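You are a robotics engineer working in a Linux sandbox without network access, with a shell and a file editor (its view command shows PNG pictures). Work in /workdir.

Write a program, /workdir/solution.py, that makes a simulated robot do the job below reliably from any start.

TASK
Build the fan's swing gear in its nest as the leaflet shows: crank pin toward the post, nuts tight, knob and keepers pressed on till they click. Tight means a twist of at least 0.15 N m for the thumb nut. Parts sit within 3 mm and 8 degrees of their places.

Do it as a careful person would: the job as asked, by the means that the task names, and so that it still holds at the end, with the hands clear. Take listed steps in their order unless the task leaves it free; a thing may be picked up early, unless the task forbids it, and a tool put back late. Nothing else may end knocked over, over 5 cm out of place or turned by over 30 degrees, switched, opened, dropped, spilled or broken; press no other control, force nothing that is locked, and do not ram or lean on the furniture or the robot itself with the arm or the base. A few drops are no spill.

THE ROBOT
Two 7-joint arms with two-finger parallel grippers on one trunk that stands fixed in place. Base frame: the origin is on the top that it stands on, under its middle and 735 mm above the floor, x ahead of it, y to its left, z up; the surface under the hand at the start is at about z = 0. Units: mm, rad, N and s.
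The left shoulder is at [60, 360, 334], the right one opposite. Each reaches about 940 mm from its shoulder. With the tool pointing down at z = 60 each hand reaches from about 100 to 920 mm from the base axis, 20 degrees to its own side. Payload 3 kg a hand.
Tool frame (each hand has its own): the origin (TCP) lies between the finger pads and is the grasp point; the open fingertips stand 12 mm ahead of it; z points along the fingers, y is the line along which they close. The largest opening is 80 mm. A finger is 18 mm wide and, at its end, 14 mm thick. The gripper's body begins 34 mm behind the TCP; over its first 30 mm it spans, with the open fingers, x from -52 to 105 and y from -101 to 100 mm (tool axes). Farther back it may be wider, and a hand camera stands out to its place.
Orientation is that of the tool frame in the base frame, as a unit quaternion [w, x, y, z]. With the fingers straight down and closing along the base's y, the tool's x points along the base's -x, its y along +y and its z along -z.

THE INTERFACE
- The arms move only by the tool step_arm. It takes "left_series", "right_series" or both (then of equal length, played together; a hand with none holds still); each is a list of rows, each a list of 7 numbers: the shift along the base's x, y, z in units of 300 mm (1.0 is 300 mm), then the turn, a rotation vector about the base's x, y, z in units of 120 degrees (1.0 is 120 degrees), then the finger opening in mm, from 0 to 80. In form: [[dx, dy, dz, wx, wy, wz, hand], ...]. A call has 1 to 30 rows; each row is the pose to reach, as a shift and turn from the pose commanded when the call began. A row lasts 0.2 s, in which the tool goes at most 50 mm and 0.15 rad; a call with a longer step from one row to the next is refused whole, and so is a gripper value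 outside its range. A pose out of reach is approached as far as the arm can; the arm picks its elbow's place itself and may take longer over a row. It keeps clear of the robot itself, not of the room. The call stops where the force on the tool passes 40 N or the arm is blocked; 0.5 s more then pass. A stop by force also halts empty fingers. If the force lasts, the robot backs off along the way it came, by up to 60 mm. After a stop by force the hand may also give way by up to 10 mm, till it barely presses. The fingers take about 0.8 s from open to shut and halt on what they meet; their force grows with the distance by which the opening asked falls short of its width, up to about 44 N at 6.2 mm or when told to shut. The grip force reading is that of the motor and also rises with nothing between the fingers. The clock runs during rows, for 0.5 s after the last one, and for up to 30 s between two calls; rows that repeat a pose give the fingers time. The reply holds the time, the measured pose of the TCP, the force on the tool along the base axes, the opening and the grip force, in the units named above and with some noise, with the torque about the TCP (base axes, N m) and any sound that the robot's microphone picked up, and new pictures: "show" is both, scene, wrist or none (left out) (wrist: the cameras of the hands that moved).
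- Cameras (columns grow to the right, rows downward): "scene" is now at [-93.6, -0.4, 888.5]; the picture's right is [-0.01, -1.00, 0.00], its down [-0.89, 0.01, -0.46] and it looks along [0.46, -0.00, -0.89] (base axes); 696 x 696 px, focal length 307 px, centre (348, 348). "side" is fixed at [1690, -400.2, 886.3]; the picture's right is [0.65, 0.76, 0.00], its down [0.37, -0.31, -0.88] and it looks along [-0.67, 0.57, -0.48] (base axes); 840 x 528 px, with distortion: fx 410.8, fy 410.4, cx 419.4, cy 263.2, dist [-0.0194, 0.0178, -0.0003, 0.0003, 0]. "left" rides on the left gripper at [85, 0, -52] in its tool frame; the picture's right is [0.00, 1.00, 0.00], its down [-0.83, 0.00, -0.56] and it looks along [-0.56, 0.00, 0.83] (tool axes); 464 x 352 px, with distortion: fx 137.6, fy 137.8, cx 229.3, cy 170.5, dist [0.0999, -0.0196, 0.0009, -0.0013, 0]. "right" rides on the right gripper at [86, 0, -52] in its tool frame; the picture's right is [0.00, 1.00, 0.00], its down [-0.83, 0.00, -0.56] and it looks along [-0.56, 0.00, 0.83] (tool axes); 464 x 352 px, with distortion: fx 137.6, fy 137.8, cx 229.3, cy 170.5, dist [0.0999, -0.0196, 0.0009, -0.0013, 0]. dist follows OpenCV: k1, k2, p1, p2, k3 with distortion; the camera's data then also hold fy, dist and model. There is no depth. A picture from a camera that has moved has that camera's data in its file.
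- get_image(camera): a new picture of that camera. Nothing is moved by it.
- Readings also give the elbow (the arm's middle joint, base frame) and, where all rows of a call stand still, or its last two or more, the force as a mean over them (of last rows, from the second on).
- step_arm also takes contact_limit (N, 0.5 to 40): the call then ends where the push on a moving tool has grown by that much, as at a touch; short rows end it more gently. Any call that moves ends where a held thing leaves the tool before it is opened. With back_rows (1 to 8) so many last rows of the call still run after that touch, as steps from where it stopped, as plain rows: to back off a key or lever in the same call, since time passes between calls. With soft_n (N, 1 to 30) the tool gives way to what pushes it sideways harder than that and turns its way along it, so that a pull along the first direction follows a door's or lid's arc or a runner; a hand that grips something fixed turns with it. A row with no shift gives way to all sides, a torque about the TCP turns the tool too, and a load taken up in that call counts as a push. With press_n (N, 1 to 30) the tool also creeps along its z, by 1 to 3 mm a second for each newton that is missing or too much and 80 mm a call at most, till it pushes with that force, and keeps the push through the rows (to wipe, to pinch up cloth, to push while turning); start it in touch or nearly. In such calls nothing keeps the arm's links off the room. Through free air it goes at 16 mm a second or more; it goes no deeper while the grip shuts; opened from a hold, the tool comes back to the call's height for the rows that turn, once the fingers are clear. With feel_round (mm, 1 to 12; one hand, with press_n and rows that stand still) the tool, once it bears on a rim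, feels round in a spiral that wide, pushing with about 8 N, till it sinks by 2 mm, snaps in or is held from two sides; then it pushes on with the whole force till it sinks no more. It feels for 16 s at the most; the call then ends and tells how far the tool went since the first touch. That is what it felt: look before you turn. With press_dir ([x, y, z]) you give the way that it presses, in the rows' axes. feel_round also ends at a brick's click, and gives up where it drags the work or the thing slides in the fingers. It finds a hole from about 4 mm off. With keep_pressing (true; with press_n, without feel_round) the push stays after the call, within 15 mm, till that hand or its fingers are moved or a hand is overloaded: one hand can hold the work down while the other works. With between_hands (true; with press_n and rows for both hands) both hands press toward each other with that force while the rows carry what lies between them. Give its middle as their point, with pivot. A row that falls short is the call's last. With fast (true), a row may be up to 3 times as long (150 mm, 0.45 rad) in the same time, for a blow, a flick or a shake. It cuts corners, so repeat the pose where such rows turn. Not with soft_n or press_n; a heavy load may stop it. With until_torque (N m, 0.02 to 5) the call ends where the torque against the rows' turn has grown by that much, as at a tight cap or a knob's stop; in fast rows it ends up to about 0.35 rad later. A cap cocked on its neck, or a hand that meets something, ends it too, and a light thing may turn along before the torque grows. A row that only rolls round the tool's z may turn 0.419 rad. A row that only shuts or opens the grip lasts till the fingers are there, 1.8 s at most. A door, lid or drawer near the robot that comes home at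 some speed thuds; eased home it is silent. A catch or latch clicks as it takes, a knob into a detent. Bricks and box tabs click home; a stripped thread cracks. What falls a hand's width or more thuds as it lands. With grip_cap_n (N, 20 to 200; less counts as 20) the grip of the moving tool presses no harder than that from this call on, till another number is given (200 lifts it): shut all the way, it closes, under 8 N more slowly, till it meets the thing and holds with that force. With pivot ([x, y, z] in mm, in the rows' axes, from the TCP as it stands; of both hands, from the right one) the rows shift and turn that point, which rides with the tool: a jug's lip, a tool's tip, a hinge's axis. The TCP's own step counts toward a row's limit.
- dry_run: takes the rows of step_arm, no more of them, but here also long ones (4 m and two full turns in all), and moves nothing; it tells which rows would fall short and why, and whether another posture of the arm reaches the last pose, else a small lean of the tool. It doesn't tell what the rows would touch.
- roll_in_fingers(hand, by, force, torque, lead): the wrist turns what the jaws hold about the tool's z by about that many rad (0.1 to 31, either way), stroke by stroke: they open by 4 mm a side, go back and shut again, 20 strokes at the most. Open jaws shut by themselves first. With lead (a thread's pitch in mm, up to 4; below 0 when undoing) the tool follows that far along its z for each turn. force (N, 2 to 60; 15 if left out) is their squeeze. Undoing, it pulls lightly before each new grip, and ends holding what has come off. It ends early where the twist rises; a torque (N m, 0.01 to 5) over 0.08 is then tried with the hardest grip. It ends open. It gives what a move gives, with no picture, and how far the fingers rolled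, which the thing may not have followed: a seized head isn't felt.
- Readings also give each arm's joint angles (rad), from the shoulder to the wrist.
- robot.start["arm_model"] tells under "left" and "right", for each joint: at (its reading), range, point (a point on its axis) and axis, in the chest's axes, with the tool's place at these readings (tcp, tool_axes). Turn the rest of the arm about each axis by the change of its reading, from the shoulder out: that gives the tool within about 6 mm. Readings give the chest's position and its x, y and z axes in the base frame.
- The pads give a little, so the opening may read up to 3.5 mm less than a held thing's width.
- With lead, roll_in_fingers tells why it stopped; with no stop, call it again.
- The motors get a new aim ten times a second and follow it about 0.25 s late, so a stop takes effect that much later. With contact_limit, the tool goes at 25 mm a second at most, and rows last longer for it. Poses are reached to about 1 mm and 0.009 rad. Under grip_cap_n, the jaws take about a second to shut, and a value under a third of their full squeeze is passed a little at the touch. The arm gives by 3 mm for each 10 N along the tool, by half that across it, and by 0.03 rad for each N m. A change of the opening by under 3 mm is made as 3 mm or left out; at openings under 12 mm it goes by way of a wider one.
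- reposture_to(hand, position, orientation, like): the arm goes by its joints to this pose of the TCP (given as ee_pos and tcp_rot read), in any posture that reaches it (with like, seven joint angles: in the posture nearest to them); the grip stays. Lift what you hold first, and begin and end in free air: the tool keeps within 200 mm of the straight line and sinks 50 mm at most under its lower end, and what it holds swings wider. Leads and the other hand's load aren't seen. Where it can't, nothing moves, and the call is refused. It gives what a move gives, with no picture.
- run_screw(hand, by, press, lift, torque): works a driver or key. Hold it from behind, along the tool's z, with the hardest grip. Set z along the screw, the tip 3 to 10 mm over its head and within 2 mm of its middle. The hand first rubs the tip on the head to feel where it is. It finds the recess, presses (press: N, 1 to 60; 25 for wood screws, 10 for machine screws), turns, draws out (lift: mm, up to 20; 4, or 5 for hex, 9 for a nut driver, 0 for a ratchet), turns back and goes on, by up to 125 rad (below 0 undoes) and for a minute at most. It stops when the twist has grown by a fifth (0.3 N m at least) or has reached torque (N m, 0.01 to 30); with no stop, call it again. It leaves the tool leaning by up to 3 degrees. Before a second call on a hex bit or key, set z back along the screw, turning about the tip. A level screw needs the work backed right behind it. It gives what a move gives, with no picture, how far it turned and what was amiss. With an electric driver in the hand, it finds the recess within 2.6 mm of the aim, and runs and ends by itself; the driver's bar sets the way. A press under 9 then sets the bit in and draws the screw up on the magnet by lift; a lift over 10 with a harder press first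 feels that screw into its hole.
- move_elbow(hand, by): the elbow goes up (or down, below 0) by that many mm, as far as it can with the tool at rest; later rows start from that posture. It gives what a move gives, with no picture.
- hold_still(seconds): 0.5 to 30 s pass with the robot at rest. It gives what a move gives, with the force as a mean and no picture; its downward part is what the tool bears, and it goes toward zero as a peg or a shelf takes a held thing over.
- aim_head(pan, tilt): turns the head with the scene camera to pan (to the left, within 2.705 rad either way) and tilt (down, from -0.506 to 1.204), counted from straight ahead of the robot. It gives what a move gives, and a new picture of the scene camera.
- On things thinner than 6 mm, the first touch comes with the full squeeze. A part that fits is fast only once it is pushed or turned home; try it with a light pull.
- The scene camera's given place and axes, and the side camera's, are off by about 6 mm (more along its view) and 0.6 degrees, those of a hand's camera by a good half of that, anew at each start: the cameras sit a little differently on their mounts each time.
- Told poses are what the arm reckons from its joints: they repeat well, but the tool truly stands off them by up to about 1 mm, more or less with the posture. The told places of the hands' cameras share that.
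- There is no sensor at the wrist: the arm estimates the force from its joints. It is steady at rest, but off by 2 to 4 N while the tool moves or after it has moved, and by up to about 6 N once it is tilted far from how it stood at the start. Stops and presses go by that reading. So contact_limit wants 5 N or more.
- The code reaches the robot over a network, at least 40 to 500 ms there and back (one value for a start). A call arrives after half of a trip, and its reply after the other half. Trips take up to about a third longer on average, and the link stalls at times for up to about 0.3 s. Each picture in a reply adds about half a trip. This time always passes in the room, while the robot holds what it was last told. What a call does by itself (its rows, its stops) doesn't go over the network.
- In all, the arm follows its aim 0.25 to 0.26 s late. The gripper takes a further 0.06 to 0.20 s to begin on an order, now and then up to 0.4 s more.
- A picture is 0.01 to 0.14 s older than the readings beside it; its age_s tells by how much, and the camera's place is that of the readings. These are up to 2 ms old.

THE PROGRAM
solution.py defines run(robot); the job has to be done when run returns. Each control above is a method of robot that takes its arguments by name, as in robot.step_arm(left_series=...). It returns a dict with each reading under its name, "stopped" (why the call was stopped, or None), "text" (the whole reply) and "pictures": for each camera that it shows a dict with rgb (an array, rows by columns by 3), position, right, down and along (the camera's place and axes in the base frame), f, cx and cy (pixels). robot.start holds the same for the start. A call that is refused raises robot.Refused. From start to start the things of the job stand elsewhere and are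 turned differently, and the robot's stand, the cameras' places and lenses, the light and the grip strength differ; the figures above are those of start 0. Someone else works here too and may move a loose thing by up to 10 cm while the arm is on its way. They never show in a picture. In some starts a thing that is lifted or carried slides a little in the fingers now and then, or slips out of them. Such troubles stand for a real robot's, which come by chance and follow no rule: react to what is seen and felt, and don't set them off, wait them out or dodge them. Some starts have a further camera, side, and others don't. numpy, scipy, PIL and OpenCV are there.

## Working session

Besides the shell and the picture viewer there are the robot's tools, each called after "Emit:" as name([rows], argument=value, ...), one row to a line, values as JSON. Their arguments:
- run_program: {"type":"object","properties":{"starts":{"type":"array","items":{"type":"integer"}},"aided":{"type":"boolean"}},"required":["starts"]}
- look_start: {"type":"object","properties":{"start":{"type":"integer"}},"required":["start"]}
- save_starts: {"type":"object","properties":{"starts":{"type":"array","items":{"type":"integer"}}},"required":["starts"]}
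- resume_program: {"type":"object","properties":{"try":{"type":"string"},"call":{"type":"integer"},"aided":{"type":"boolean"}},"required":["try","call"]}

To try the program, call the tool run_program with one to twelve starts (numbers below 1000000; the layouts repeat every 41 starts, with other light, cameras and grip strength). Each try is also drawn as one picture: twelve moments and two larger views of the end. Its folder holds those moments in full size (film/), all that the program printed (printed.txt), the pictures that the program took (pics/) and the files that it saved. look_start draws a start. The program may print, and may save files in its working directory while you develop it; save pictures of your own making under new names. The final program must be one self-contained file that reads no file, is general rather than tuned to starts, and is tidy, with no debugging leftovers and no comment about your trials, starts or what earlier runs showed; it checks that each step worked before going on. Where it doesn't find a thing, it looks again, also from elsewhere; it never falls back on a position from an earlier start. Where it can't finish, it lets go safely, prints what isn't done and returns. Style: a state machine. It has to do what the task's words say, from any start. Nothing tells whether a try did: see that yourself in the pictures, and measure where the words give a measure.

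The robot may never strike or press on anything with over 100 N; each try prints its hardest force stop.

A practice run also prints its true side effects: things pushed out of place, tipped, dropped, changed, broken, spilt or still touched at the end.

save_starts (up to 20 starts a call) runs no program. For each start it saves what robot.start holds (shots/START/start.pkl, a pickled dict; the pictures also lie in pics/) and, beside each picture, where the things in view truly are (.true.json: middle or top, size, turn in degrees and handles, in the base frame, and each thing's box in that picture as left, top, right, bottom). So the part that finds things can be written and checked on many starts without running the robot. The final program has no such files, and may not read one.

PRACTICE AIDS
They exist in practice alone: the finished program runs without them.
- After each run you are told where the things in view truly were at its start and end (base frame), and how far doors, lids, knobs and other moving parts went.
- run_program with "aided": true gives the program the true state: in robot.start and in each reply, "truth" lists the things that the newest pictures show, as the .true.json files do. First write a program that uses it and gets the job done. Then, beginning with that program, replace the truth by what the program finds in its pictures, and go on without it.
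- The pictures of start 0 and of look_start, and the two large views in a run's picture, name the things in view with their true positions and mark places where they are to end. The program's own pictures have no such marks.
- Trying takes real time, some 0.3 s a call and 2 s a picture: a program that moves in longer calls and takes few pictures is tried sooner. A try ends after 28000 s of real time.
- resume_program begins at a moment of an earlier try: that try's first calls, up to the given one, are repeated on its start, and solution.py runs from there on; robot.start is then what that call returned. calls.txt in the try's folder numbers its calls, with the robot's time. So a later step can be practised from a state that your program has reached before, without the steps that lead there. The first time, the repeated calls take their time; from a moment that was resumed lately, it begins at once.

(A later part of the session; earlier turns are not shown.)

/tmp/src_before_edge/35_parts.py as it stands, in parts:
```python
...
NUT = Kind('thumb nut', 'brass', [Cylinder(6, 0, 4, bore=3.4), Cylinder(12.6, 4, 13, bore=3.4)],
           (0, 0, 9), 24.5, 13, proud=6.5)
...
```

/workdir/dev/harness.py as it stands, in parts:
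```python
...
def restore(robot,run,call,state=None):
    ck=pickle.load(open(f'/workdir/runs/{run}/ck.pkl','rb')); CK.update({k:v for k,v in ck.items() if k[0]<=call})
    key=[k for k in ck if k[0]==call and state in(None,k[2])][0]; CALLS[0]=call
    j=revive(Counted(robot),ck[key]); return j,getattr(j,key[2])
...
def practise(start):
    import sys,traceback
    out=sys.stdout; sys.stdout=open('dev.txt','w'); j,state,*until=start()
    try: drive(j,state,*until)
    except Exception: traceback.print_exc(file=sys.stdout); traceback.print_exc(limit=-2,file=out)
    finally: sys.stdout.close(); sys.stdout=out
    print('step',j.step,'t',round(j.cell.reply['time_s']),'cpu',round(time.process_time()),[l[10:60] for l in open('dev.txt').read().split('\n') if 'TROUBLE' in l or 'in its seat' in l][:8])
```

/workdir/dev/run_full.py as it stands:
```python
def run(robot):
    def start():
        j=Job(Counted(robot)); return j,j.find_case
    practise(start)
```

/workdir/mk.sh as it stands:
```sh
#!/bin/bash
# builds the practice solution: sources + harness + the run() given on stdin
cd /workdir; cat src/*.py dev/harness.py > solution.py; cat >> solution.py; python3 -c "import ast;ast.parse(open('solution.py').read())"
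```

```bash
cd /workdir && sed -n 128,147p runs/029_start46/dev.txt | cut -c1-160; sed -n 236,246p runs/029_start46/dev.txt | cut -c1-200; grep -n "^\[569\]\|^\[56[0-9]\]" runs/029_start13/dev.txt | tail -3
for f in runs/029_start*/dev.txt; do awk -v f=$f '/^\[/{split($3,a,"="); if(a[2]-last>40) print f, prev, a[2]-last; last=a[2]; prev=$0}' $f; done | cut -c1-150
```

```text
[247] t=459 cpu=78 pic=64 step 3 idler gear: choose
  plan 2.19 True left [494.94 349.68  35.73] yaw -40 lean 0 -> [360.04  56.04  47.73] yaw -40 lean 0
[247] t=459 cpu=81 pic=64 step 3 idler gear: approach
  near [0.49 0.63 0.12] [0. 0. 0.] 0.82 [495.42 350.31  23.  ] [(([495., 351.,  23.]), -116.0, 0)]
[252] t=476 cpu=81 pic=65 step 3 idler gear: grip
  width 13.5 [1.1 0.3 1.7] [ 0.48  0.19 -0.45]
  in hand TRUE [(([ 0.64, -0.13,  0.39]), (-116.0, 0))]
[255] t=478 cpu=81 pic=66 step 3 idler gear: carry
[258] t=485 cpu=81 pic=66 step 3 idler gear: align
  in hand TRUE [(([0.36, 0.16, 0.05]), (-115.0, 0))]
  case [-0.32 -0.06 -0.11] 0.71 error [ -0.45  -0.66 -38.28] [ 0.11 -0.06 -0.06]
  in hand TRUE [(([-0.42,  0.31,  0.77]), (-115.0, 0))]
  case [-0.35  0.11  0.19] 0.67 error [  0.2    0.14 -33.71] [ 0.11 -0.06 -0.07]
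[261] t=486 cpu=81 pic=68 step 3 idler gear: insert
  short by 0.03 [ 0.25 -0.68] [-0.4 -1.1  3.1]
[262] t=491 cpu=81 pic=68 step 3 idler gear: release
[263] t=492 cpu=82 pic=68 step 3 idler gear: verify
  near seat [ 0.16 -0.29 -0.4 ] [ 0.38 -0.18  0.  ] 0.53 TRUE [(([ 0.33, -0.14, -0.07]), (-115.0, 0))]
[270] t=507 cpu=278 pic=70 step 3 idler gear: next_step
[270] t=507 cpu=278 pic=70 step 4 crank gear: choose
   SOUND 388 ['stopped in row 4 (left hand): the held thing left the tool; the commanded pose is now the measured one']
  TROUBLE 8 the left arm did not get through: stopped in row 4 (left hand): the held thing left the tool; the commanded pose is now the measured one
[388] t=765 cpu=302 pic=98 step 8 thumb nut: recover
[390] t=768 cpu=302 pic=98 step 8 thumb nut: survey
  sighting thumb nut [ 281.12 -238.95   16.73] 0.65
  inspect thumb nut [ 281.12 -238.95   16.73] 0.57
  inspect thumb nut [ 281.12 -238.95   16.73] 0.57
  fit thumb nut [ 280.74 -238.44   15.36] [0. 0. 1.] 72 [1.61 0.86 0.63] [(([153., -77.,   7.]), -1.0, 0), (([ 281., -239.,   19.]), 1.0, 180)]
[401] t=785 cpu=304 pic=101 step 8 thumb nut: choose
  plan 1.26 True left [153.08 -76.59  14.73] yaw -72 lean 0 -> [401.04  50.07  74.73] yaw 0 lean 0
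[401] t=785 cpu=308 pic=101 step 8 thumb nut: approach
378:[569] t=1474 cpu=317 pic=131 step 12 keeper: next_step
379:[569] t=1474 cpu=317 pic=131 step 13 keeper: choose
381:[569] t=1474 cpu=321 pic=131 step 13 keeper: recover
runs/029_start10/dev.txt [23] t=40 cpu=5 pic=9 step 0 worm shaft: survey 48
runs/029_start10/dev.txt [257] t=511 cpu=89 pic=63 step 4 crank gear: verify 179
runs/029_start13/dev.txt [23] t=42 cpu=5 pic=9 step 0 worm shaft: survey 46
runs/029_start13/dev.txt [254] t=532 cpu=119 pic=63 step 3 idler gear: align 155
runs/029_start17/dev.txt [23] t=48 cpu=5 pic=9 step 0 worm shaft: survey 46
runs/029_start17/dev.txt [229] t=516 cpu=68 pic=58 step 3 idler gear: align 192
runs/029_start41/dev.txt [24] t=41 cpu=5 pic=9 step 0 worm shaft: survey 50
runs/029_start41/dev.txt [232] t=471 cpu=128 pic=56 step 1 idler axle: carry 174
runs/029_start42/dev.txt [23] t=40 cpu=5 pic=9 step 0 worm shaft: survey 50
runs/029_start42/dev.txt [262] t=504 cpu=88 pic=66 step 4 crank gear: align 179
runs/029_start44/dev.txt [23] t=39 cpu=5 pic=9 step 0 worm shaft: survey 52
runs/029_start46/dev.txt [23] t=40 cpu=5 pic=9 step 0 worm shaft: survey 54
runs/029_start46/dev.txt [263] t=492 cpu=82 pic=68 step 3 idler gear: verify 196
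runs/029_start48/dev.txt [23] t=45 cpu=5 pic=9 step 0 worm shaft: survey 47
runs/029_start48/dev.txt [249] t=509 cpu=77 pic=61 step 4 crank gear: align 194
runs/029_start49/dev.txt [23] t=45 cpu=5 pic=9 step 0 worm shaft: survey 44
runs/029_start49/dev.txt [237] t=487 cpu=71 pic=60 step 3 idler gear: align 114
runs/029_start49/dev.txt [240] t=538 cpu=206 pic=61 step 3 idler gear: verify 52
runs/029_start52/dev.txt [23] t=46 cpu=4 pic=9 step 0 worm shaft: survey 49
runs/029_start52/dev.txt [232] t=501 cpu=71 pic=58 step 3 idler gear: align 193
```

```bash
cd /workdir && grep -E "fit (thumb nut|pull knob|keeper|worm gear|idler gear|lid|crank)" runs/0*/dev.txt | grep -E "\] \[[^]]* -(1\. *|0\.9[0-9]*) *\] " | cut -c1-170 | tail -20; grep -h "RESULT" runs/0*/dev.txt | sort | uniq -c; for f in runs/0{2[0-9]}_start*/dev.txt; do echo -n "$(dirname $f | cut -d/ -f2):$(grep -c 'is built' $f) "; done
```

```text
runs/021_start10/dev.txt:  fit crank gear [ 193.48 -398.75   24.12] [ 0.04 -0.03 -1.  ] -180 [0.04 0.18 0.17] [(([338., 353.,  28.]), -172.0, 111)]
runs/027_start5/dev.txt:  fit pull knob [ 214.4  -137.73   21.01] [-0. -0. -1.] 180 [0.4  0.14 0.26] [(([ 164., -237.,    9.]), -10.0, 0)]
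runs/028_start10/dev.txt:  fit thumb nut [ 260.25 -163.34   21.99] [-0.01 -0.24 -0.97] -120 [1.56 0.9  0.64] [(([ 260., -163.,   21.]), 116.0, 166), (([ 253., -401.,   19
runs/028_start11/dev.txt:  fit lid [ 351.65 -240.21   50.86] [ 0. -0. -1.] -3 [0.9  0.48 0.39] [(([ 352., -241.,   29.]), -3.0, 14)]
runs/028_start8/dev.txt:  fit thumb nut [347.44 -88.45  18.9 ] [-0.  0. -1.] 180 [1.71 0.88 0.67] [(([347., -89.,  19.]), 123.0, 180), (([ 209., -355.,   19.]), -19.0, 0)
runs/028_start8/dev.txt:  fit crank gear [288.47 -66.46  49.01] [-0.02 -0.01 -1.  ] 180 [-0.01  0.12  0.16] [(([392., 235.,  37.]), 171.0, 40)]
runs/028_start8/dev.txt:  fit thumb nut [347.32 -89.08  17.66] [ 0. -0. -1.] -117 [1.67 0.7  0.64] [(([347., -89.,  19.]), 123.0, 180), (([ 349., -250.,   19.]), 160.0, 0
runs/029_start17/dev.txt:  fit thumb nut [ 176.18 -393.59    9.  ] [ 0. -0. -1.] -18 [1.61 0.81 0.64] [(([401., -50.,  66.]), 150.0, 0), (([ 175., -394.,    7.]), -137.0,
runs/029_start17/dev.txt:  fit thumb nut [ 175.2  -394.63    8.19] [ 0. -0. -1.] 147 [1.8  0.85 0.73] [(([401., -50.,  66.]), 150.0, 0), (([ 175., -394.,    7.]), -137.0,
runs/029_start17/dev.txt:  fit thumb nut [ 174.97 -394.68    7.89] [ 0. -0. -1.] -23 [1.76 0.84 0.71] [(([401., -50.,  66.]), 150.0, 0), (([ 175., -394.,    7.]), -137.0,
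runs/029_start17/dev.txt:  fit thumb nut [ 174.8  -394.53    7.98] [-0.  0. -1.] -180 [1.75 0.83 0.7 ] [(([401., -50.,  66.]), 150.0, 0), (([ 175., -394.,    7.]), -137.0
runs/029_start17/dev.txt:  fit thumb nut [ 174.91 -394.56    8.16] [ 0. -0. -1.] 146 [1.73 0.84 0.71] [(([401., -50.,  66.]), 150.0, 0), (([ 175., -394.,    7.]), -137.0,
runs/029_start17/dev.txt:  fit thumb nut [ 174.9  -394.47    7.49] [ 0. -0. -1.] -180 [1.78 0.84 0.73] [(([401., -50.,  66.]), 150.0, 0), (([ 175., -394.,    7.]), -137.0
runs/029_start17/dev.txt:  fit thumb nut [ 174.97 -394.47    7.87] [ 0.  0. -1.] 51 [1.77 0.85 0.72] [(([401., -50.,  66.]), 150.0, 0), (([ 175., -394.,    7.]), -137.0, 
runs/029_start17/dev.txt:  fit thumb nut [ 175.05 -394.54    7.99] [ 0. -0. -1.] -180 [1.79 0.85 0.74] [(([401., -50.,  66.]), 150.0, 0), (([ 175., -394.,    7.]), -137.0
      2   RESULT clutch spring ok 1
      1   RESULT clutch spring ok 3
      1   RESULT clutch spring ok 4
      4   RESULT crank gear ok 2
      4   RESULT idler gear ok 1
      4   RESULT keeper ok 1
      3   RESULT lid ok 1
      3   RESULT link FAILED 0
      1   RESULT link ok 1
      3   RESULT pull knob ok 1
      1   RESULT pull knob ok 2
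      2   RESULT thumb nut ok 1
      1   RESULT thumb nut ok 2
      2   RESULT thumb nut ok 3
      1   RESULT worm gear FAILED 0
      3   RESULT worm gear ok 1
0{2[0-9]}_start*: grep: runs/0{2[0-9]}_start*/dev.txt: No such file or directory
```

```bash
cd /workdir && grep -n "step 9\|plan\|fit thumb\|TROUBLE" runs/028_start8/dev.txt | awk -F: '$1>200' | grep -v "grip$\|carry$\|align$" | cut -c1-190 | sed -n 1,45p; for f in runs/02[0-9]_start*/dev.txt; do echo -n "$(dirname $f | cut -d/ -f2):$(grep -c 'is built' $f) "; done
```

```text
258:  fit thumb nut [ 221.26 -175.67   19.02] [0. 0. 1.] 0 [1.73 0.89 0.85] [(([ 221., -176.,   19.]), -11.0, 0), (([ 209., -355.,   19.]), -19.0, 0)]
262:  fit thumb nut [ 209.18 -354.78   18.54] [0. 0. 1.] 0 [1.48 0.86 0.88] [(([ 221., -176.,   19.]), -11.0, 0), (([ 209., -355.,   19.]), -19.0, 0)]
306:  plan 0.25 True left [ 287.57 -219.06   25.32] yaw -40 lean -0 -> [360.44  81.93  59.32] yaw -40 lean 0
315:  TROUBLE 6 dropped on purpose
370:  plan 20.12 False right [ 352.46 -105.76   27.42] yaw 33 lean -0 -> [280.11 -49.86  27.42] yaw 30 lean -0
373:  TROUBLE 6 the clutch spring is not where it was
421:  plan 20.51 False left [ 353.47 -106.61   27.42] yaw -128 lean 0 -> [440.11 -50.27  27.42] yaw -30 lean 0
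433:  plan 13.73 False left [442.05 -45.29  26.86] yaw -117 lean -22 -> [444.29 -50.27  28.94] yaw -0 lean 30
446:  plan 0.25 True left [446.58 -50.26  25.32] yaw -40 lean 0 -> [360.44  81.93  59.32] yaw -40 lean 0
450:  plan 0.31 True left [ 221.26 -175.67   26.32] yaw -40 lean 0 -> [401.36  49.83  74.32] yaw -40 lean 0
459:  TROUBLE 8 dropped on purpose
465:  fit thumb nut [347.44 -88.45  18.9 ] [-0.  0. -1.] 180 [1.71 0.88 0.67] [(([347., -89.,  19.]), 123.0, 180), (([ 209., -355.,   19.]), -19.0, 0)]
500:  plan 9.97 False left [ 209.86 -355.17   26.27] yaw 150 lean -7 -> [ 348.92 -249.65   26.27] yaw -30 lean -7
510:  fit thumb nut [ 349.11 -249.5    18.83] [0. 0. 1.] 0 [1.68 0.88 0.81] [(([347., -89.,  19.]), 123.0, 180), (([ 349., -250.,   19.]), 160.0, 0)]
512:  plan 0.31 True left [ 349.11 -249.5    26.32] yaw -40 lean 0 -> [401.36  49.83  74.32] yaw -40 lean 0
516:  plan 1.48 True left [ 251.23 -336.38   30.32] yaw -140 lean 0 -> [360.44  81.93  87.82] yaw -40 lean 0
525:  TROUBLE 11 dropped on purpose
570:  plan 10.41 False left [ 300.59 -120.1    26.86] yaw 129 lean -23 -> [276.86 -61.72  30.12] yaw -150 lean 53
583:  plan 0.29 True left [278.38 -61.91  30.32] yaw -40 lean 0 -> [360.44  81.93  87.82] yaw -40 lean 0
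587:  plan 0.33 True left [ 416.3  -303.79   25.32] yaw -50 lean 0 -> [360.28  18.93  82.62] yaw -40 lean 0
596:  TROUBLE 12 dropped on purpose
640:  plan 0.38 True left [403.66 -82.28  25.32] yaw -70 lean 0 -> [360.28  18.93  82.62] yaw -40 lean 0
644:  plan 0.87 True left [ 430.25 -157.06   30.32] yaw -90 lean 0 -> [360.42  72.93  56.32] yaw -90 lean 0
652:  TROUBLE 7 dropped on purpose
688:  plan 0.96 True right [ 406.92 -160.77   30.32] yaw 88 lean 0 -> [360.42  72.93  56.32] yaw 90 lean 0
870:  fit thumb nut [347.32 -89.08  17.66] [ 0. -0. -1.] -117 [1.67 0.7  0.64] [(([347., -89.,  19.]), 123.0, 180), (([ 349., -250.,   19.]), 160.0, 0)]
900:  fit thumb nut [ 349.19 -250.64   18.92] [0. 0. 1.] 0 [1.68 0.86 0.73] [(([347., -89.,  19.]), 123.0, 180), (([ 349., -250.,   19.]), 160.0, 0)]
910:  plan 2.97 True right [291.26 222.07  38.9 ] yaw -0 lean 15 -> [360.22  -7.37  76.33] yaw 90 lean 15
913:  TROUBLE 10 the link is not where it was
914:  TROUBLE gave up
020_start0:0 020_start1:0 020_start12:0 020_start13:0 020_start15:0 020_start3:0 020_start4:0 020_start5:0 020_start6:0 020_start9:0 021_start0:0 021_start1:1 021_start10:1 021_start11:1 021_start2:0 021_start3:0 021_start4:0 021_start5:1 021_start7:0 021_start8:1 024_start12:0 024_start15:1 024_start6:0 024_start9:1 025_start17:0 026_start12:1 026_start13:0 026_start14:1 026_start16:1 026_start17:0 026_start18:1 026_start19:1 026_start2:1 026_start4:1 026_start6:1 027_start0:0 027_start1:0 027_start2:0 027_start3:0 027_start5:0 027_start7:0 028_start10:1 028_start11:1 028_start15:1 028_start8:1 029_start10:1 029_start13:0 029_start17:0 029_start41:0 029_start42:1 029_start44:0 029_start46:1 029_start48:1 029_start49:1 029_start52:1 
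```

```bash
cd /workdir && ./mk.sh <<'E'
def run(robot):
    def start():
        j,state=restore(robot,'029_start46',390,'survey'); c=j.cell
        nuts=[p for p in c.loose if p.kind is NUT]; c.loose=[p for p in c.loose if p not in nuts]; c.fitted+=nuts
        return j,state,lambda j,n: j.step>8 or n=='screw'
    practise(start)
E
```

```text
(no output)
```

Emit:
resume_program(try="029_start46", call=390, aided=true)

```text
start 46: the program ran to its end; ended at 925 s after 81 calls; force stops 0; side effects: sg nut1 is still touched; picture: runs/031_start46/film.png
truly, at the start (base frame, mm): worm shaft middle [294.0, 220.0, 26.0], turned -90.0 degrees; clutch spindle middle [270.0, 300.0, 44.0], turned -90.0 degrees; idler gear middle [495.0, 351.0, 23.0], turned -116.0 degrees; crank gear middle [323.0, 329.0, 44.0], turned -113.0 degrees; worm gear middle [482.0, 144.0, 20.0], turned 64.0 degrees; gear case lid middle [455.0, -177.0, 23.0], turned 75.0 degrees; swing link middle [335.0, -150.0, 23.0], turned -90.0 degrees; thumb nut middle [153.0, -77.0, 7.0], turned -1.0 degrees; thumb nut middle [279.0, -277.0, 19.0], turned -15.0 degrees; pull knob middle [164.0, -237.0, 9.0], turned -10.0 degrees; swing gear leaflet middle [634.0, 38.0, 133.0], turned -90.0 degrees; gear case middle [360.0, 32.0, 45.0], turned -90.0 degrees; swing gear board middle [360.0, 50.0, 14.0], turned -90.0 degrees
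truly, at the end (base frame, mm): worm shaft middle [354.0, 101.0, 33.0], turned -90.0 degrees; clutch spindle middle [360.0, 82.0, 47.0], turned -71.0 degrees; idler gear middle [360.0, 56.0, 35.0], turned -115.0 degrees; crank gear middle [360.0, 26.0, 47.0], turned -93.0 degrees; gear case lid middle [361.0, 55.0, 49.0], turned -90.0 degrees; swing link middle [335.0, -150.0, 23.0], turned -90.0 degrees; thumb nut middle [153.0, -77.0, 7.0], turned -1.0 degrees; thumb nut middle [401.0, 50.0, 72.0], turned -74.0 degrees; pull knob middle [164.0, -237.0, 9.0], turned -10.0 degrees; gear case middle [360.0, 32.0, 45.0], turned -90.0 degrees; swing gear board middle [360.0, 50.0, 14.0], turned -90.0 degrees; swing gear leaflet middle [634.0, 38.0, 133.0], turned -90.0 degrees
step 8 t 925 cpu 30 []
```

```bash
cd /workdir && cut -c1-200 runs/031_start46/dev.txt
```

```text
[390] t=768 cpu=1 pic=0 step 8 thumb nut: survey
  sighting thumb nut [ 281.64 -238.31   16.73] 0.64
  inspect thumb nut [ 281.64 -238.31   16.73] 0.56
  inspect thumb nut [ 281.64 -238.31   16.73] 0.56
  fit thumb nut [ 280.48 -238.52   19.08] [-0.  0. -1.] -85 [1.59 0.89 0.52] [(([153., -77.,   7.]), -1.0, 0), (([ 281., -239.,   19.]), 1.0, 180)]
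[401] t=783 cpu=4 pic=3 step 8 thumb nut: choose
  plan 24.92 False risk 1.1 right [ 285.02 -237.26   27.16] yaw 15 lean 53 -> [ 394.39 -227.07   30.91] yaw 120 lean -30
[401] t=783 cpu=13 pic=3 step 8 thumb nut: approach
  near [ 1.17 -0.25  0.04] [0. 0. 0.] 0.56 [ 281.65 -238.76   18.27] [(([153., -77.,   7.]), -1.0, 0), (([ 281., -239.,   19.]), 1.0, 180)]
[408] t=808 cpu=13 pic=4 step 8 thumb nut: grip
  touched [-0.09  0.21 -0.6 ] [-1.  -2.4  0.3]
  width 23.8 [-1.1 -2.2  0. ] [-0.09  0.21 -0.6 ]
  in hand TRUE [(([ 0.97, -0.27,  0.4 ]), (1.0, 180))]
[411] t=814 cpu=14 pic=5 step 8 thumb nut: carry
[415] t=824 cpu=14 pic=5 step 8 thumb nut: set_down
  inspect thumb nut [ 391.78 -219.97   16.73] 0.47
  inspect thumb nut [ 391.78 -219.97   16.73] 0.47
  fit thumb nut [ 391.71 -221.52   23.81] [-0.5   0.87 -0.  ] 30 [1.61 0.86 0.76] [(([153., -77.,   7.]), -1.0, 0), (([ 392., -221.,   24.]), 30.0, 90)]
[427] t=844 cpu=16 pic=7 step 8 thumb nut: choose
  plan 9.61 False risk 0.5 right [ 388.62 -216.2    29.09] yaw 120 lean 37 -> [ 391.29 -221.71   27.82] yaw 120 lean -30
[427] t=844 cpu=26 pic=7 step 8 thumb nut: approach
  near [0.57 0.4  0.  ] [0.   0.   0.02] 0.55 [ 392.28 -221.12   24.33] [(([153., -77.,   7.]), -1.0, 0), (([ 392., -221.,   24.]), 30.0, 90)]
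[433] t=866 cpu=26 pic=8 step 8 thumb nut: grip
  width 24.1 [ 1.3 -2.7  1.3] [0.11 0.1  0.01]
  in hand TRUE [(([-0.87, -0.16,  0.06]), (30.0, 90))]
[436] t=869 cpu=26 pic=9 step 8 thumb nut: carry
[440] t=878 cpu=26 pic=9 step 8 thumb nut: set_down
  inspect thumb nut [ 391.84 -220.07   16.73] 0.57
  inspect thumb nut [ 391.84 -220.07   16.73] 0.58
  fit thumb nut [ 391.79 -222.75   18.57] [0. 0. 1.] 0 [1.77 0.89 0.87] [(([153., -77.,   7.]), -1.0, 0), (([ 392., -222.,   19.]), -42.0, 0)]
[452] t=898 cpu=27 pic=11 step 8 thumb nut: choose
  plan 1.03 True risk 0.3 right [ 391.79 -222.75   26.73] yaw 40 lean 0 -> [401.04  50.07  74.73] yaw 0 lean 0
[452] t=898 cpu=29 pic=11 step 8 thumb nut: approach
  near [0.16 0.38 0.22] [0. 0. 0.] 0.98 [ 391.94 -222.37   18.46] [(([153., -77.,   7.]), -1.0, 0), (([ 392., -222.,   19.]), -42.0, 0)]
[458] t=911 cpu=29 pic=12 step 8 thumb nut: grip
  width 23.9 [ 1.1 -1.9  0.7] [-0.44 -0.03 -0.26]
  in hand TRUE [(([-0.42, -0.05, -0.5 ]), (-42.0, 0))]
[461] t=914 cpu=29 pic=13 step 8 thumb nut: carry
[464] t=920 cpu=29 pic=13 step 8 thumb nut: align
  in hand TRUE [(([ 0.52, -0.4 ,  0.42]), (-77.0, 0))]
  case [ 0.38 -0.37 -0.43] 0.63 error [  0.9   -0.52 -21.62] [-0.   -0.14 -0.03]
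  in hand TRUE [(([ 0.09, -0.41,  0.38]), (-77.0, 0))]
  case [ 0.54 -0.08 -0.29] 0.68 error [ -0.55  -0.22 -16.38] [ 0.02 -0.23 -0.03]
  in hand TRUE [(([ 0.37, -0.52,  0.27]), (-77.0, 0))]
  case [ 0.6  -0.14 -0.4 ] 0.64 error [  0.19   0.58 -17.4 ] [-0.01  0.25  0.37]
[470] t=923 cpu=30 pic=16 step 8 thumb nut: insert
  short by 6.49 [ 0.57 -0.01] [-0.7 -2.5  1.9]
[471] t=925 cpu=30 pic=16 step 8 thumb nut: screw
```

```bash
cd /workdir && ./mk.sh < dev/run_full.py
```

```text
(no output)
```

Emit:
run_program(starts=[82,95,99,97,91,85,83,88,100,86,98,94], aided=true)

```text
start 82: the program ran to its end; ended at 1616 s after 664 calls; force stops 0; side effects: none; picture: runs/032_start82/film.png
truly, at the start (base frame, mm): worm shaft middle [294.0, 220.0, 26.0], turned -90.0 degrees; clutch spindle middle [270.0, 300.0, 44.0], turned -90.0 degrees; idler axle middle [270.0, 370.0, 32.0], turned -90.0 degrees; idler gear middle [428.0, 297.0, 23.0], turned 142.0 degrees; crank gear middle [338.0, 314.0, 44.0], turned -12.0 degrees; worm gear middle [417.0, 244.0, 20.0], turned 165.0 degrees; gear case lid middle [430.0, -175.0, 23.0], turned -90.0 degrees; swing link middle [335.0, -150.0, 23.0], turned -90.0 degrees; thumb nut middle [259.0, -103.0, 19.0], turned -156.0 degrees; thumb nut middle [140.0, -249.0, 7.0], turned 85.0 degrees; pull knob middle [204.0, -385.0, 9.0], turned 158.0 degrees; link keeper middle [477.0, -273.0, 18.0], turned -108.0 degrees; link keeper middle [331.0, -378.0, 6.0], turned -165.0 degrees; swing gear leaflet middle [632.0, 50.0, 133.0], turned -90.0 degrees; gear case middle [360.0, 32.0, 45.0], turned -90.0 degrees; swing gear board middle [360.0, 50.0, 14.0], turned -90.0 degrees
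truly, at the end (base frame, mm): worm shaft middle [355.0, 100.0, 33.0], turned -90.0 degrees; clutch spindle middle [360.0, 81.0, 47.0], turned -71.0 degrees; idler gear middle [360.0, 56.0, 35.0], turned 152.0 degrees; crank gear middle [360.0, 25.0, 47.0], turned -89.0 degrees; gear case lid middle [361.0, 54.0, 49.0], turned -91.0 degrees; swing link middle [360.0, -10.0, 67.0], turned -91.0 degrees; thumb nut middle [401.0, 49.0, 66.0], turned -144.0 degrees; thumb nut middle [319.0, 49.0, 66.0], turned 160.0 degrees; pull knob middle [360.0, 81.0, 79.0], turned 84.0 degrees; link keeper middle [360.0, 18.0, 75.0], turned -178.0 degrees; link keeper middle [360.0, -39.0, 75.0], turned -153.0 degrees
step 14 t 1616 cpu 227 ['11 the fingers do not hold the pull knob']

start 95: the program ran to its end; ended at 1837 s after 748 calls; force stops 0; side effects: none; picture: runs/032_start95/film.png
truly, at the start (base frame, mm): worm shaft middle [294.0, 220.0, 26.0], turned -90.0 degrees; clutch spindle middle [270.0, 300.0, 44.0], turned -90.0 degrees; idler gear middle [337.0, 334.0, 23.0], turned -14.0 degrees; crank gear middle [415.0, 276.0, 44.0], turned -59.0 degrees; worm gear middle [482.0, 242.0, 20.0], turned -88.0 degrees; gear case lid middle [490.0, -237.0, 23.0], turned 93.0 degrees; swing link middle [335.0, -150.0, 23.0], turned -90.0 degrees; thumb nut middle [202.0, -147.0, 19.0], turned -147.0 degrees; thumb nut middle [176.0, -231.0, 7.0], turned -31.0 degrees; pull knob middle [225.0, -293.0, 21.0], turned 20.0 degrees; link keeper middle [390.0, -377.0, 6.0], turned -116.0 degrees; swing gear leaflet middle [632.0, 50.0, 133.0], turned -90.0 degrees; gear case middle [360.0, 32.0, 45.0], turned -90.0 degrees; swing gear board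 middle [360.0, 50.0, 14.0], turned -90.0 degrees
truly, at the end (base frame, mm): worm shaft middle [354.0, 101.0, 33.0], turned -90.0 degrees; idler gear middle [360.0, 56.0, 35.0], turned 5.0 degrees; crank gear middle [360.0, 26.0, 47.0], turned -91.0 degrees; worm gear middle [360.0, 82.0, 38.0], turned -155.0 degrees; gear case lid middle [361.0, 55.0, 49.0], turned -90.0 degrees; swing link middle [360.0, -10.0, 67.0], turned -90.0 degrees; thumb nut middle [319.0, 50.0, 66.0], turned -86.0 degrees; thumb nut middle [401.0, 50.0, 66.0], turned 101.0 degrees; pull knob middle [360.0, 82.0, 79.0], turned 145.0 degrees; link keeper middle [360.0, -38.0, 75.0], turned -136.0 degrees; link keeper middle [360.0, 19.0, 75.0], turned -40.0 degrees
step 14 t 1837 cpu 244 ['8 the left arm did not get through: stopped in row', '8 the left arm was stopped: stopped (left hand): t', '9 the thumb nut is not where it was']

start 99: the program ran to its end; ended at 1633 s after 583 calls; force stops 0; side effects: none; picture: runs/032_start99/film.png
truly, at the start (base frame, mm): worm shaft middle [295.0, 120.0, 26.0], turned -90.0 degrees; clutch spindle middle [270.0, 200.0, 44.0], turned -90.0 degrees; idler gear middle [407.0, 354.0, 23.0], turned 21.0 degrees; crank gear middle [504.0, 208.0, 44.0], turned 75.0 degrees; worm gear middle [335.0, 167.0, 20.0], turned 12.0 degrees; gear case lid middle [446.0, -390.0, 23.0], turned -131.0 degrees; swing link middle [335.0, -250.0, 23.0], turned -90.0 degrees; thumb nut middle [293.0, -313.0, 19.0], turned 145.0 degrees; thumb nut middle [189.0, -394.0, 9.0], turned -58.0 degrees; pull knob middle [261.0, -368.0, 21.0], turned -139.0 degrees; link keeper middle [470.0, -270.0, 18.0], turned -151.0 degrees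; link keeper middle [335.0, -405.0, 18.0], turned -90.0 degrees; swing gear leaflet middle [632.0, -50.0, 133.0], turned -90.0 degrees; gear case middle [360.0, -68.0, 45.0], turned -90.0 degrees; swing gear board middle [360.0, -50.0, 14.0], turned -90.0 degrees
truly, at the end (base frame, mm): worm shaft middle [354.0, 0.0, 33.0], turned -90.0 degrees; clutch spindle middle [360.0, -19.0, 47.0], turned -79.0 degrees; idler gear middle [360.0, -45.0, 35.0], turned 22.0 degrees; crank gear middle [360.0, -75.0, 47.0], turned -88.0 degrees; gear case lid middle [361.0, -46.0, 49.0], turned -89.0 degrees; swing link middle [361.0, -110.0, 67.0], turned -90.0 degrees; thumb nut middle [401.0, -50.0, 66.0], turned 138.0 degrees; thumb nut middle [319.0, -51.0, 66.0], turned 114.0 degrees; pull knob middle [360.0, -19.0, 79.0], turned -38.0 degrees; link keeper middle [361.0, -82.0, 75.0], turned 139.0 degrees; link keeper middle [361.0, -139.0, 75.0], turned -91.0 degrees
step 14 t 1632 cpu 203 ['8 the thumb nut is not where it was']

start 97: the program ran to its end; ended at 879 s after 287 calls; force stops 0; side effects: none; picture: runs/032_start97/film.png
truly, at the start (base frame, mm): worm shaft middle [295.0, 70.0, 26.0], turned -90.0 degrees; clutch spindle middle [270.0, 150.0, 44.0], turned -90.0 degrees; idler gear middle [314.0, 245.0, 23.0], turned 109.0 degrees; crank gear middle [324.0, 153.0, 44.0], turned -123.0 degrees; worm gear middle [487.0, -165.0, 20.0], turned -125.0 degrees; gear case lid middle [471.0, -379.0, 23.0], turned -8.0 degrees; swing link middle [335.0, -300.0, 23.0], turned -90.0 degrees; thumb nut middle [178.0, -288.0, 12.0], turned 90.0 degrees; thumb nut middle [240.0, -518.0, 19.0], turned 16.0 degrees; pull knob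 middle [212.0, -471.0, 21.0], turned 51.0 degrees; link keeper middle [367.0, -526.0, 8.0], turned 3.0 degrees; link keeper middle [367.0, -411.0, 18.0], turned -4.0 degrees; swing gear leaflet middle [632.0, -100.0, 133.0], turned -90.0 degrees; gear case middle [360.0, -118.0, 45.0], turned -90.0 degrees; swing gear board middle [360.0, -100.0, 14.0], turned -90.0 degrees
truly, at the end (base frame, mm): worm shaft middle [354.0, -49.0, 33.0], turned -90.0 degrees; clutch spindle middle [270.0, 150.0, 44.0], turned -90.0 degrees; idler gear middle [314.0, 245.0, 23.0], turned 109.0 degrees; crank gear middle [324.0, 153.0, 44.0], turned -123.0 degrees; worm gear middle [487.0, -165.0, 20.0], turned -125.0 degrees; clutch spring middle [244.0, -303.0, 17.0], turned -23.0 degrees; gear case lid middle [471.0, -379.0, 23.0], turned -8.0 degrees; swing link middle [335.0, -300.0, 23.0], turned -90.0 degrees; thumb nut middle [178.0, -288.0, 12.0], turned 90.0 degrees; thumb nut middle [240.0, -518.0, 19.0], turned 16.0 degrees; pull knob middle [212.0, -471.0, 21.0], turned 51.0 degrees
step 1 t 879 cpu 859 ['1 the right arm was stopped: stopped (right hand):', '1 no grip on the idler axle', '1 no grip on the idler axle', '1 no grip on the idler axle', '1 no grip on the idler axle', '1 no grip on the idler axle', '1 no grip on the idler axle', '1 no grip on the idler axle']

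start 91: the program ran to its end; ended at 1656 s after 681 calls; force stops 0; side effects: none; picture: runs/032_start91/film.png
truly, at the start (base frame, mm): worm shaft middle [245.0, 220.0, 26.0], turned -90.0 degrees; clutch spindle middle [220.0, 300.0, 44.0], turned -90.0 degrees; idler gear middle [294.0, 279.0, 23.0], turned -115.0 degrees; crank gear middle [409.0, 305.0, 44.0], turned 166.0 degrees; worm gear middle [436.0, 171.0, 20.0], turned 4.0 degrees; gear case lid middle [409.0, -233.0, 23.0], turned -74.0 degrees; swing link middle [285.0, -150.0, 23.0], turned -90.0 degrees; thumb nut middle [140.0, -106.0, 9.0], turned 17.0 degrees; thumb nut middle [231.0, -384.0, 12.0], turned -177.0 degrees; pull knob middle [190.0, -333.0, 21.0], turned -19.0 degrees; swing gear leaflet middle [582.0, 50.0, 133.0], turned -90.0 degrees
truly, at the end (base frame, mm): worm shaft middle [304.0, 101.0, 33.0], turned -90.0 degrees; idler gear middle [310.0, 55.0, 35.0], turned -115.0 degrees; crank gear middle [310.0, 26.0, 47.0], turned -90.0 degrees; gear case lid middle [310.0, 54.0, 49.0], turned -90.0 degrees; swing link middle [310.0, -10.0, 67.0], turned -91.0 degrees; thumb nut middle [351.0, 50.0, 66.0], turned 126.0 degrees; thumb nut middle [269.0, 50.0, 66.0], turned -97.0 degrees; pull knob middle [310.0, 82.0, 79.0], turned -69.0 degrees; link keeper middle [310.0, -38.0, 75.0], turned 28.0 degrees; link keeper middle [310.0, 19.0, 75.0], turned 148.0 degrees
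step 14 t 1656 cpu 228 ['12 the keeper is not where it was']

start 85: the program ran to its end; ended at 1517 s after 640 calls; force stops 0; side effects: none; picture: runs/032_start85/film.png
truly, at the start (base frame, mm): worm shaft middle [295.0, 220.0, 26.0], turned -90.0 degrees; clutch spindle middle [270.0, 300.0, 44.0], turned -90.0 degrees; idler axle middle [270.0, 370.0, 32.0], turned -90.0 degrees; idler gear middle [318.0, 417.0, 23.0], turned -175.0 degrees; crank gear middle [463.0, 345.0, 44.0], turned -14.0 degrees; worm gear middle [414.0, -83.0, 20.0], turned -154.0 degrees; clutch spring middle [281.0, -304.0, 17.0], turned 33.0 degrees; gear case lid middle [435.0, -239.0, 23.0], turned 77.0 degrees; swing link middle [335.0, -150.0, 23.0], turned -90.0 degrees; thumb nut middle [212.0, -133.0, 19.0], turned 38.0 degrees; thumb nut middle [192.0, -261.0, 11.0], turned 148.0 degrees; link keeper middle [415.0, -362.0, 18.0], turned -178.0 degrees; link keeper middle [423.0, -331.0, 18.0], turned 97.0 degrees; swing gear leaflet middle [632.0, 50.0, 133.0], turned -90.0 degrees; gear case middle [360.0, 32.0, 45.0], turned -90.0 degrees; swing gear board middle [360.0, 50.0, 14.0], turned -90.0 degrees
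truly, at the end (base frame, mm): worm shaft middle [354.0, 101.0, 33.0], turned -90.0 degrees; clutch spindle middle [360.0, 83.0, 47.0], turned -71.0 degrees; idler axle middle [360.0, 57.0, 35.0], turned -90.0 degrees; idler gear middle [360.0, 57.0, 35.0], turned -85.0 degrees; crank gear middle [360.0, 26.0, 47.0], turned -87.0 degrees; worm gear middle [360.0, 82.0, 38.0], turned 126.0 degrees; clutch spring middle [361.0, 83.0, 51.0], turned -23.0 degrees; gear case lid middle [360.0, 56.0, 49.0], turned -90.0 degrees; swing link middle [360.0, -9.0, 67.0], turned -91.0 degrees; thumb nut middle [401.0, 50.0, 66.0], turned 29.0 degrees; thumb nut middle [319.0, 51.0, 66.0], turned -59.0 degrees; pull knob middle [360.0, 83.0, 79.0], turned 179.0 degrees; link keeper middle [359.0, -38.0, 75.0], turned -126.0 degrees; link keeper middle [361.0, 19.0, 75.0], turned 137.0 degrees
step 14 t 1517 cpu 206 []

start 83: the program ran to its end; ended at 1781 s after 659 calls; force stops 0; side effects: none; picture: runs/032_start83/film.png
truly, at the start (base frame, mm): worm shaft middle [294.0, 120.0, 26.0], turned -90.0 degrees; clutch spindle middle [270.0, 200.0, 44.0], turned -90.0 degrees; idler gear middle [405.0, 319.0, 23.0], turned 19.0 degrees; crank gear middle [361.0, 212.0, 44.0], turned -36.0 degrees; worm gear middle [499.0, 28.0, 20.0], turned -34.0 degrees; gear case lid middle [430.0, -275.0, 23.0], turned -90.0 degrees; swing link middle [335.0, -250.0, 23.0], turned -90.0 degrees; thumb nut middle [238.0, -245.0, 19.0], turned -55.0 degrees; thumb nut middle [201.0, -479.0, 9.0], turned -6.0 degrees; pull knob middle [189.0, -345.0, 9.0], turned 80.0 degrees; link keeper middle [363.0, -436.0, 18.0], turned 50.0 degrees; link keeper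 middle [416.0, -363.0, 18.0], turned 66.0 degrees; swing gear leaflet middle [632.0, -50.0, 133.0], turned -90.0 degrees; gear case middle [360.0, -68.0, 45.0], turned -90.0 degrees; swing gear board middle [360.0, -50.0, 14.0], turned -90.0 degrees
truly, at the end (base frame, mm): worm shaft middle [355.0, 1.0, 33.0], turned -90.0 degrees; clutch spindle middle [360.0, -18.0, 47.0], turned -79.0 degrees; crank gear middle [361.0, -74.0, 47.0], turned -91.0 degrees; gear case lid middle [361.0, -44.0, 49.0], turned -90.0 degrees; swing link middle [361.0, -109.0, 67.0], turned -90.0 degrees; thumb nut middle [401.0, -49.0, 66.0], turned 3.0 degrees; thumb nut middle [319.0, -50.0, 66.0], turned -128.0 degrees; pull knob middle [360.0, -18.0, 79.0], turned 123.0 degrees; link keeper middle [361.0, -138.0, 75.0], turned 83.0 degrees; link keeper middle [361.0, -81.0, 75.0], turned 116.0 degrees
step 14 t 1781 cpu 206 ['11 the pull knob is not where it was']

start 88: the simulator could not run this start; take another

start 100: the simulator could not run this start; take another

start 86: the program ran to its end; ended at 1954 s after 668 calls; force stops 0; side effects: none; picture: runs/032_start86/film.png
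truly, at the start (base frame, mm): worm shaft middle [244.0, 270.0, 26.0], turned -90.0 degrees; clutch spindle middle [220.0, 350.0, 44.0], turned -90.0 degrees; idler gear middle [389.0, 441.0, 23.0], turned -169.0 degrees; crank gear middle [269.0, 400.0, 44.0], turned 152.0 degrees; worm gear middle [424.0, 153.0, 20.0], turned -6.0 degrees; gear case lid middle [359.0, -300.0, 23.0], turned 93.0 degrees; swing link middle [285.0, -100.0, 23.0], turned -90.0 degrees; thumb nut middle [234.0, -49.0, 19.0], turned 103.0 degrees; thumb nut middle [59.0, -223.0, 7.0], turned -36.0 degrees; pull knob middle [206.0, -209.0, 21.0], turned -132.0 degrees; link keeper middle [409.0, -189.0, 18.0], turned 47.0 degrees; swing gear leaflet middle [582.0, 100.0, 133.0], turned -90.0 degrees; gear case middle [310.0, 82.0, 45.0], turned -90.0 degrees; swing gear board middle [310.0, 100.0, 14.0], turned -90.0 degrees
truly, at the end (base frame, mm): worm shaft middle [306.0, 151.0, 33.0], turned -90.0 degrees; idler gear middle [310.0, 106.0, 35.0], turned -172.0 degrees; crank gear middle [310.0, 76.0, 47.0], turned -92.0 degrees; worm gear middle [310.0, 132.0, 38.0], turned 62.0 degrees; gear case lid middle [311.0, 105.0, 49.0], turned -90.0 degrees; swing link middle [310.0, 40.0, 67.0], turned -91.0 degrees; thumb nut middle [351.0, 100.0, 66.0], turned 8.0 degrees; thumb nut middle [269.0, 100.0, 66.0], turned -110.0 degrees; pull knob middle [310.0, 132.0, 79.0], turned -72.0 degrees; link keeper middle [310.0, 12.0, 75.0], turned -6.0 degrees; link keeper middle [310.0, 69.0, 75.0], turned 53.0 degrees
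step 14 t 1953 cpu 243 []

start 98: the simulator could not run this start; take another

start 94: the program ran to its end; ended at 1483 s after 580 calls; force stops 0; side effects: none; picture: runs/032_start94/film.png
truly, at the start (base frame, mm): worm shaft middle [295.0, 120.0, 26.0], turned -90.0 degrees; clutch spindle middle [270.0, 200.0, 44.0], turned -90.0 degrees; idler gear middle [311.0, 365.0, 23.0], turned 3.0 degrees; crank gear middle [487.0, 262.0, 44.0], turned -173.0 degrees; worm gear middle [501.0, -2.0, 20.0], turned 7.0 degrees; gear case lid middle [421.0, -274.0, 23.0], turned -90.0 degrees; swing link middle [335.0, -250.0, 23.0], turned -90.0 degrees; thumb nut middle [213.0, -278.0, 19.0], turned -20.0 degrees; thumb nut middle [276.0, -343.0, 19.0], turned 149.0 degrees; pull knob middle [269.0, -493.0, 9.0], turned -35.0 degrees; link keeper middle [429.0, -393.0, 18.0], turned -141.0 degrees; link keeper middle [352.0, -447.0, 18.0], turned -147.0 degrees; swing gear leaflet middle [636.0, -35.0, 133.0], turned -89.0 degrees; gear case middle [360.0, -68.0, 45.0], turned -90.0 degrees; swing gear board middle [360.0, -50.0, 14.0], turned -90.0 degrees
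truly, at the end (base frame, mm): worm shaft middle [355.0, 1.0, 33.0], turned -90.0 degrees; crank gear middle [360.0, -74.0, 47.0], turned -90.0 degrees; gear case lid middle [360.0, -44.0, 49.0], turned -90.0 degrees; swing link middle [361.0, -109.0, 67.0], turned -90.0 degrees; thumb nut middle [319.0, -50.0, 66.0], turned 124.0 degrees; thumb nut middle [401.0, -50.0, 66.0], turned 136.0 degrees; pull knob middle [360.0, -18.0, 79.0], turned -75.0 degrees; link keeper middle [360.0, -81.0, 75.0], turned -102.0 degrees; link keeper middle [360.0, -138.0, 75.0], turned -92.0 degrees
step 14 t 1482 cpu 191 []
```

```bash
cd /workdir; for s in 88 100 98; do echo "== $s"; ls runs/032_start$s 2>/dev/null | tr '\n' ' '; tail -4 runs/032_start$s/dev.txt | cut -c1-200; ls -l --time-style=full-iso runs/032_start$s/dev.txt; done; tail -3 runs/029_start44/dev.txt | cut -c1-200; echo; grep -n "step 1 " runs/032_start97/dev.txt | head -3; awk '/step 1 idler axle: choose/{f=1} f' runs/032_start97/dev.txt | cut -c1-220 | head -60; dmesg 2>/dev/null | tail -5; free -m
```

```text
== 88
dev.txt log.pkl pics printed.txt solution.py   fit keeper [ 317.24 -217.01   18.04] [0. 0. 1.] 0 [1.92 0.81 0.83] [(([ 317., -217.,   18.]), 115.0, 0), (([ 345., -253.,   18.]), -113.0, 0)]
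  sighting pull knob [ 170.68 -250.72   16.87] 0.67
  inspect pull knob [ 179.34 -244.95   16.87] 0.55
  inspect pull knob [ 179.34 -246.39   23.87] 0.56
-rw-r--r-- 1 agent agent 3134 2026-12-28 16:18:06.307628852 +0000 runs/032_start88/dev.txt
== 100
dev.txt log.pkl pics printed.txt solution.py     end 1 0.64 0.97
  fit keeper [ 349.69 -250.36   16.74] [0. 0. 1.] 0 [1.91 0.81 0.67] [(([ 342., -362.,    6.]), 64.0, 0), (([ 349., -251.,   18.]), 23.0, 0)]
  sighting pull knob [ 221.83 -342.64   16.8 ] 0.68
  inspect pull knob [ 218.94 -346.97    4.8 ] 0.64
-rw-r--r-- 1 agent agent 3068 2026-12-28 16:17:58.795629173 +0000 runs/032_start100/dev.txt
== 98
dev.txt log.pkl pics printed.txt solution.py   fit keeper [ 447.98 -421.41    5.67] [0. 0. 1.] 0 [1.93 0.87 0.85] [(([ 349., -421.,    6.]), 34.0, 0), (([ 447., -422.,    6.]), -98.0, 0)]
  sighting pull knob [ 223.32 -241.99   17.61] 0.56
  inspect pull knob [ 220.43 -230.44   17.61] 0.55
  inspect pull knob [ 217.54 -230.44   24.61] 0.56
-rw-r--r-- 1 agent agent 3120 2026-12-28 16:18:07.235628813 +0000 runs/032_start98/dev.txt
[250] t=458 cpu=80 pic=61 step 3 idler gear: release
[251] t=459 cpu=80 pic=61 step 3 idler gear: verify
  near seat [ 0.2  -0.14  0.78] [ 0.47  1.16 -0.  ] 0.68 TRUE [(([-0.27,  0.6 , -0.16]), (-85.0, 0))]

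87:[168] t=400 cpu=126 pic=45 step 1 idler axle: choose
89:[168] t=400 cpu=130 pic=45 step 1 idler axle: approach
91:[174] t=420 cpu=130 pic=46 step 1 idler axle: grip
[168] t=400 cpu=126 pic=45 step 1 idler axle: choose
  plan 0.7 True risk 0.3 right [270.79 220.99  47.93] yaw 60 lean 0 -> [360.3  -93.15  50.93] yaw 40 lean 0
[168] t=400 cpu=130 pic=45 step 1 idler axle: approach
  near [-0.18  0.7   0.02] [0. 0. 0.] 0.92 [270.61 221.69  31.24] [(([270., 220.,  32.]), -90.0, 0)]
[174] t=420 cpu=130 pic=46 step 1 idler axle: grip
  width 5.2 [-0.2  1.5  2.2] [ 0.19  0.01 -0.04]
  in hand TRUE [(([ 1.75,  0.78, -0.57]), (-90.0, 0))]
[177] t=424 cpu=130 pic=47 step 1 idler axle: carry
   SOUND 179 ['heard: thud', 'stopped (right hand): the held thing left the tool; the commanded pose is now the measured one']
  TROUBLE 1 the right arm was stopped: stopped (right hand): the held thing left the tool; the commanded pose is now the measured one
[179] t=428 cpu=130 pic=47 step 1 idler axle: recover
[181] t=431 cpu=130 pic=47 step 1 idler axle: survey
  sighting idler axle [303.06 185.72  16.93] 0.58
  inspect idler axle [303.06 185.72  16.93] 0.52
  inspect idler axle [304.71 185.72  16.93] 0.49
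  fit idler axle [317.21 180.32  12.83] [-0.94  0.34  0.  ] -110 [1.83 0.4  0.57] [(([318., 181.,  15.]), -111.0, 90)]
[192] t=452 cpu=132 pic=50 step 1 idler axle: choose
  TROUBLE 1 no grip on the idler axle
[192] t=452 cpu=223 pic=50 step 1 idler axle: recover
[194] t=485 cpu=223 pic=50 step 1 idler axle: survey
  sighting idler axle [311.06 181.62  16.93] 0.6
  inspect idler axle [302.81 186.57  16.93] 0.49
  inspect idler axle [302.81 188.22  16.93] 0.42
  fit idler axle [317.95 182.23  12.85] [ 0.93 -0.37  0.  ] -111 [1.92 0.38 0.65] [(([318., 181.,  15.]), -111.0, 90)]
[205] t=507 cpu=225 pic=53 step 1 idler axle: choose
  TROUBLE 1 no grip on the idler axle
[205] t=507 cpu=318 pic=53 step 1 idler axle: recover
[207] t=540 cpu=318 pic=53 step 1 idler axle: survey
  sighting idler axle [303.12 185.93  16.93] 0.57
  inspect idler axle [303.12 185.93  16.93] 0.51
  inspect idler axle [304.77 185.93  16.93] 0.49
  fit idler axle [317.91 181.78  14.26] [-0.93  0.36  0.  ] -111 [2.61 0.65 0.68] [(([318., 181.,  15.]), -111.0, 90)]
[218] t=564 cpu=320 pic=56 step 1 idler axle: choose
  TROUBLE 1 no grip on the idler axle
[218] t=564 cpu=423 pic=56 step 1 idler axle: recover
[220] t=597 cpu=423 pic=56 step 1 idler axle: survey
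  sighting idler axle [304.36 184.72  16.93] 0.55
  inspect idler axle [304.36 186.37  16.93] 0.51
  inspect idler axle [306.01 186.37  16.93] 0.48
  fit idler axle [315.42 181.54  11.18] [-0.94  0.35  0.  ] -110 [1.93 0.42 0.57] [(([318., 181.,  15.]), -111.0, 90)]
[231] t=620 cpu=425 pic=59 step 1 idler axle: choose
  TROUBLE 1 no grip on the idler axle
[231] t=620 cpu=496 pic=59 step 1 idler axle: recover
[233] t=654 cpu=496 pic=59 step 1 idler axle: survey
  sighting idler axle [313.66 180.52  16.93] 0.56
  inspect idler axle [316.96 180.52  16.93] 0.48
  inspect idler axle [316.96 182.17  16.93] 0.46
  fit idler axle [317.72 180.64  14.6 ] [-0.95  0.31  0.  ] -108 [2.13 0.5  0.6 ] [(([318., 181.,  15.]), -111.0, 90)]
[244] t=675 cpu=499 pic=62 step 1 idler axle: choose
  TROUBLE 1 no grip on the idler axle
[244] t=675 cpu=581 pic=62 step 1 idler axle: recover
[246] t=708 cpu=581 pic=62 step 1 idler axle: survey
  sighting idler axle [311.66 182.52  16.93] 0.57
  inspect idler axle [303.41 185.82  16.93] 0.49
  inspect idler axle [305.06 187.47  16.93] 0.44
  fit idler axle [318.01 182.33  12.78] [-0.93  0.36  0.  ] -111 [1.79 0.36 0.63] [(([318., 181.,  15.]), -111.0, 90)]
[257] t=731 cpu=583 pic=65 step 1 idler axle: choose
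  TROUBLE 1 no grip on the idler axle
[257] t=731 cpu=677 pic=65 step 1 idler axle: recover
[259] t=764 cpu=677 pic=65 step 1 idler axle: survey
               total        used        free      shared  buff/cache   available
Mem:            3984         366        3335          13         516        3617
Swap:              0           0           0
```

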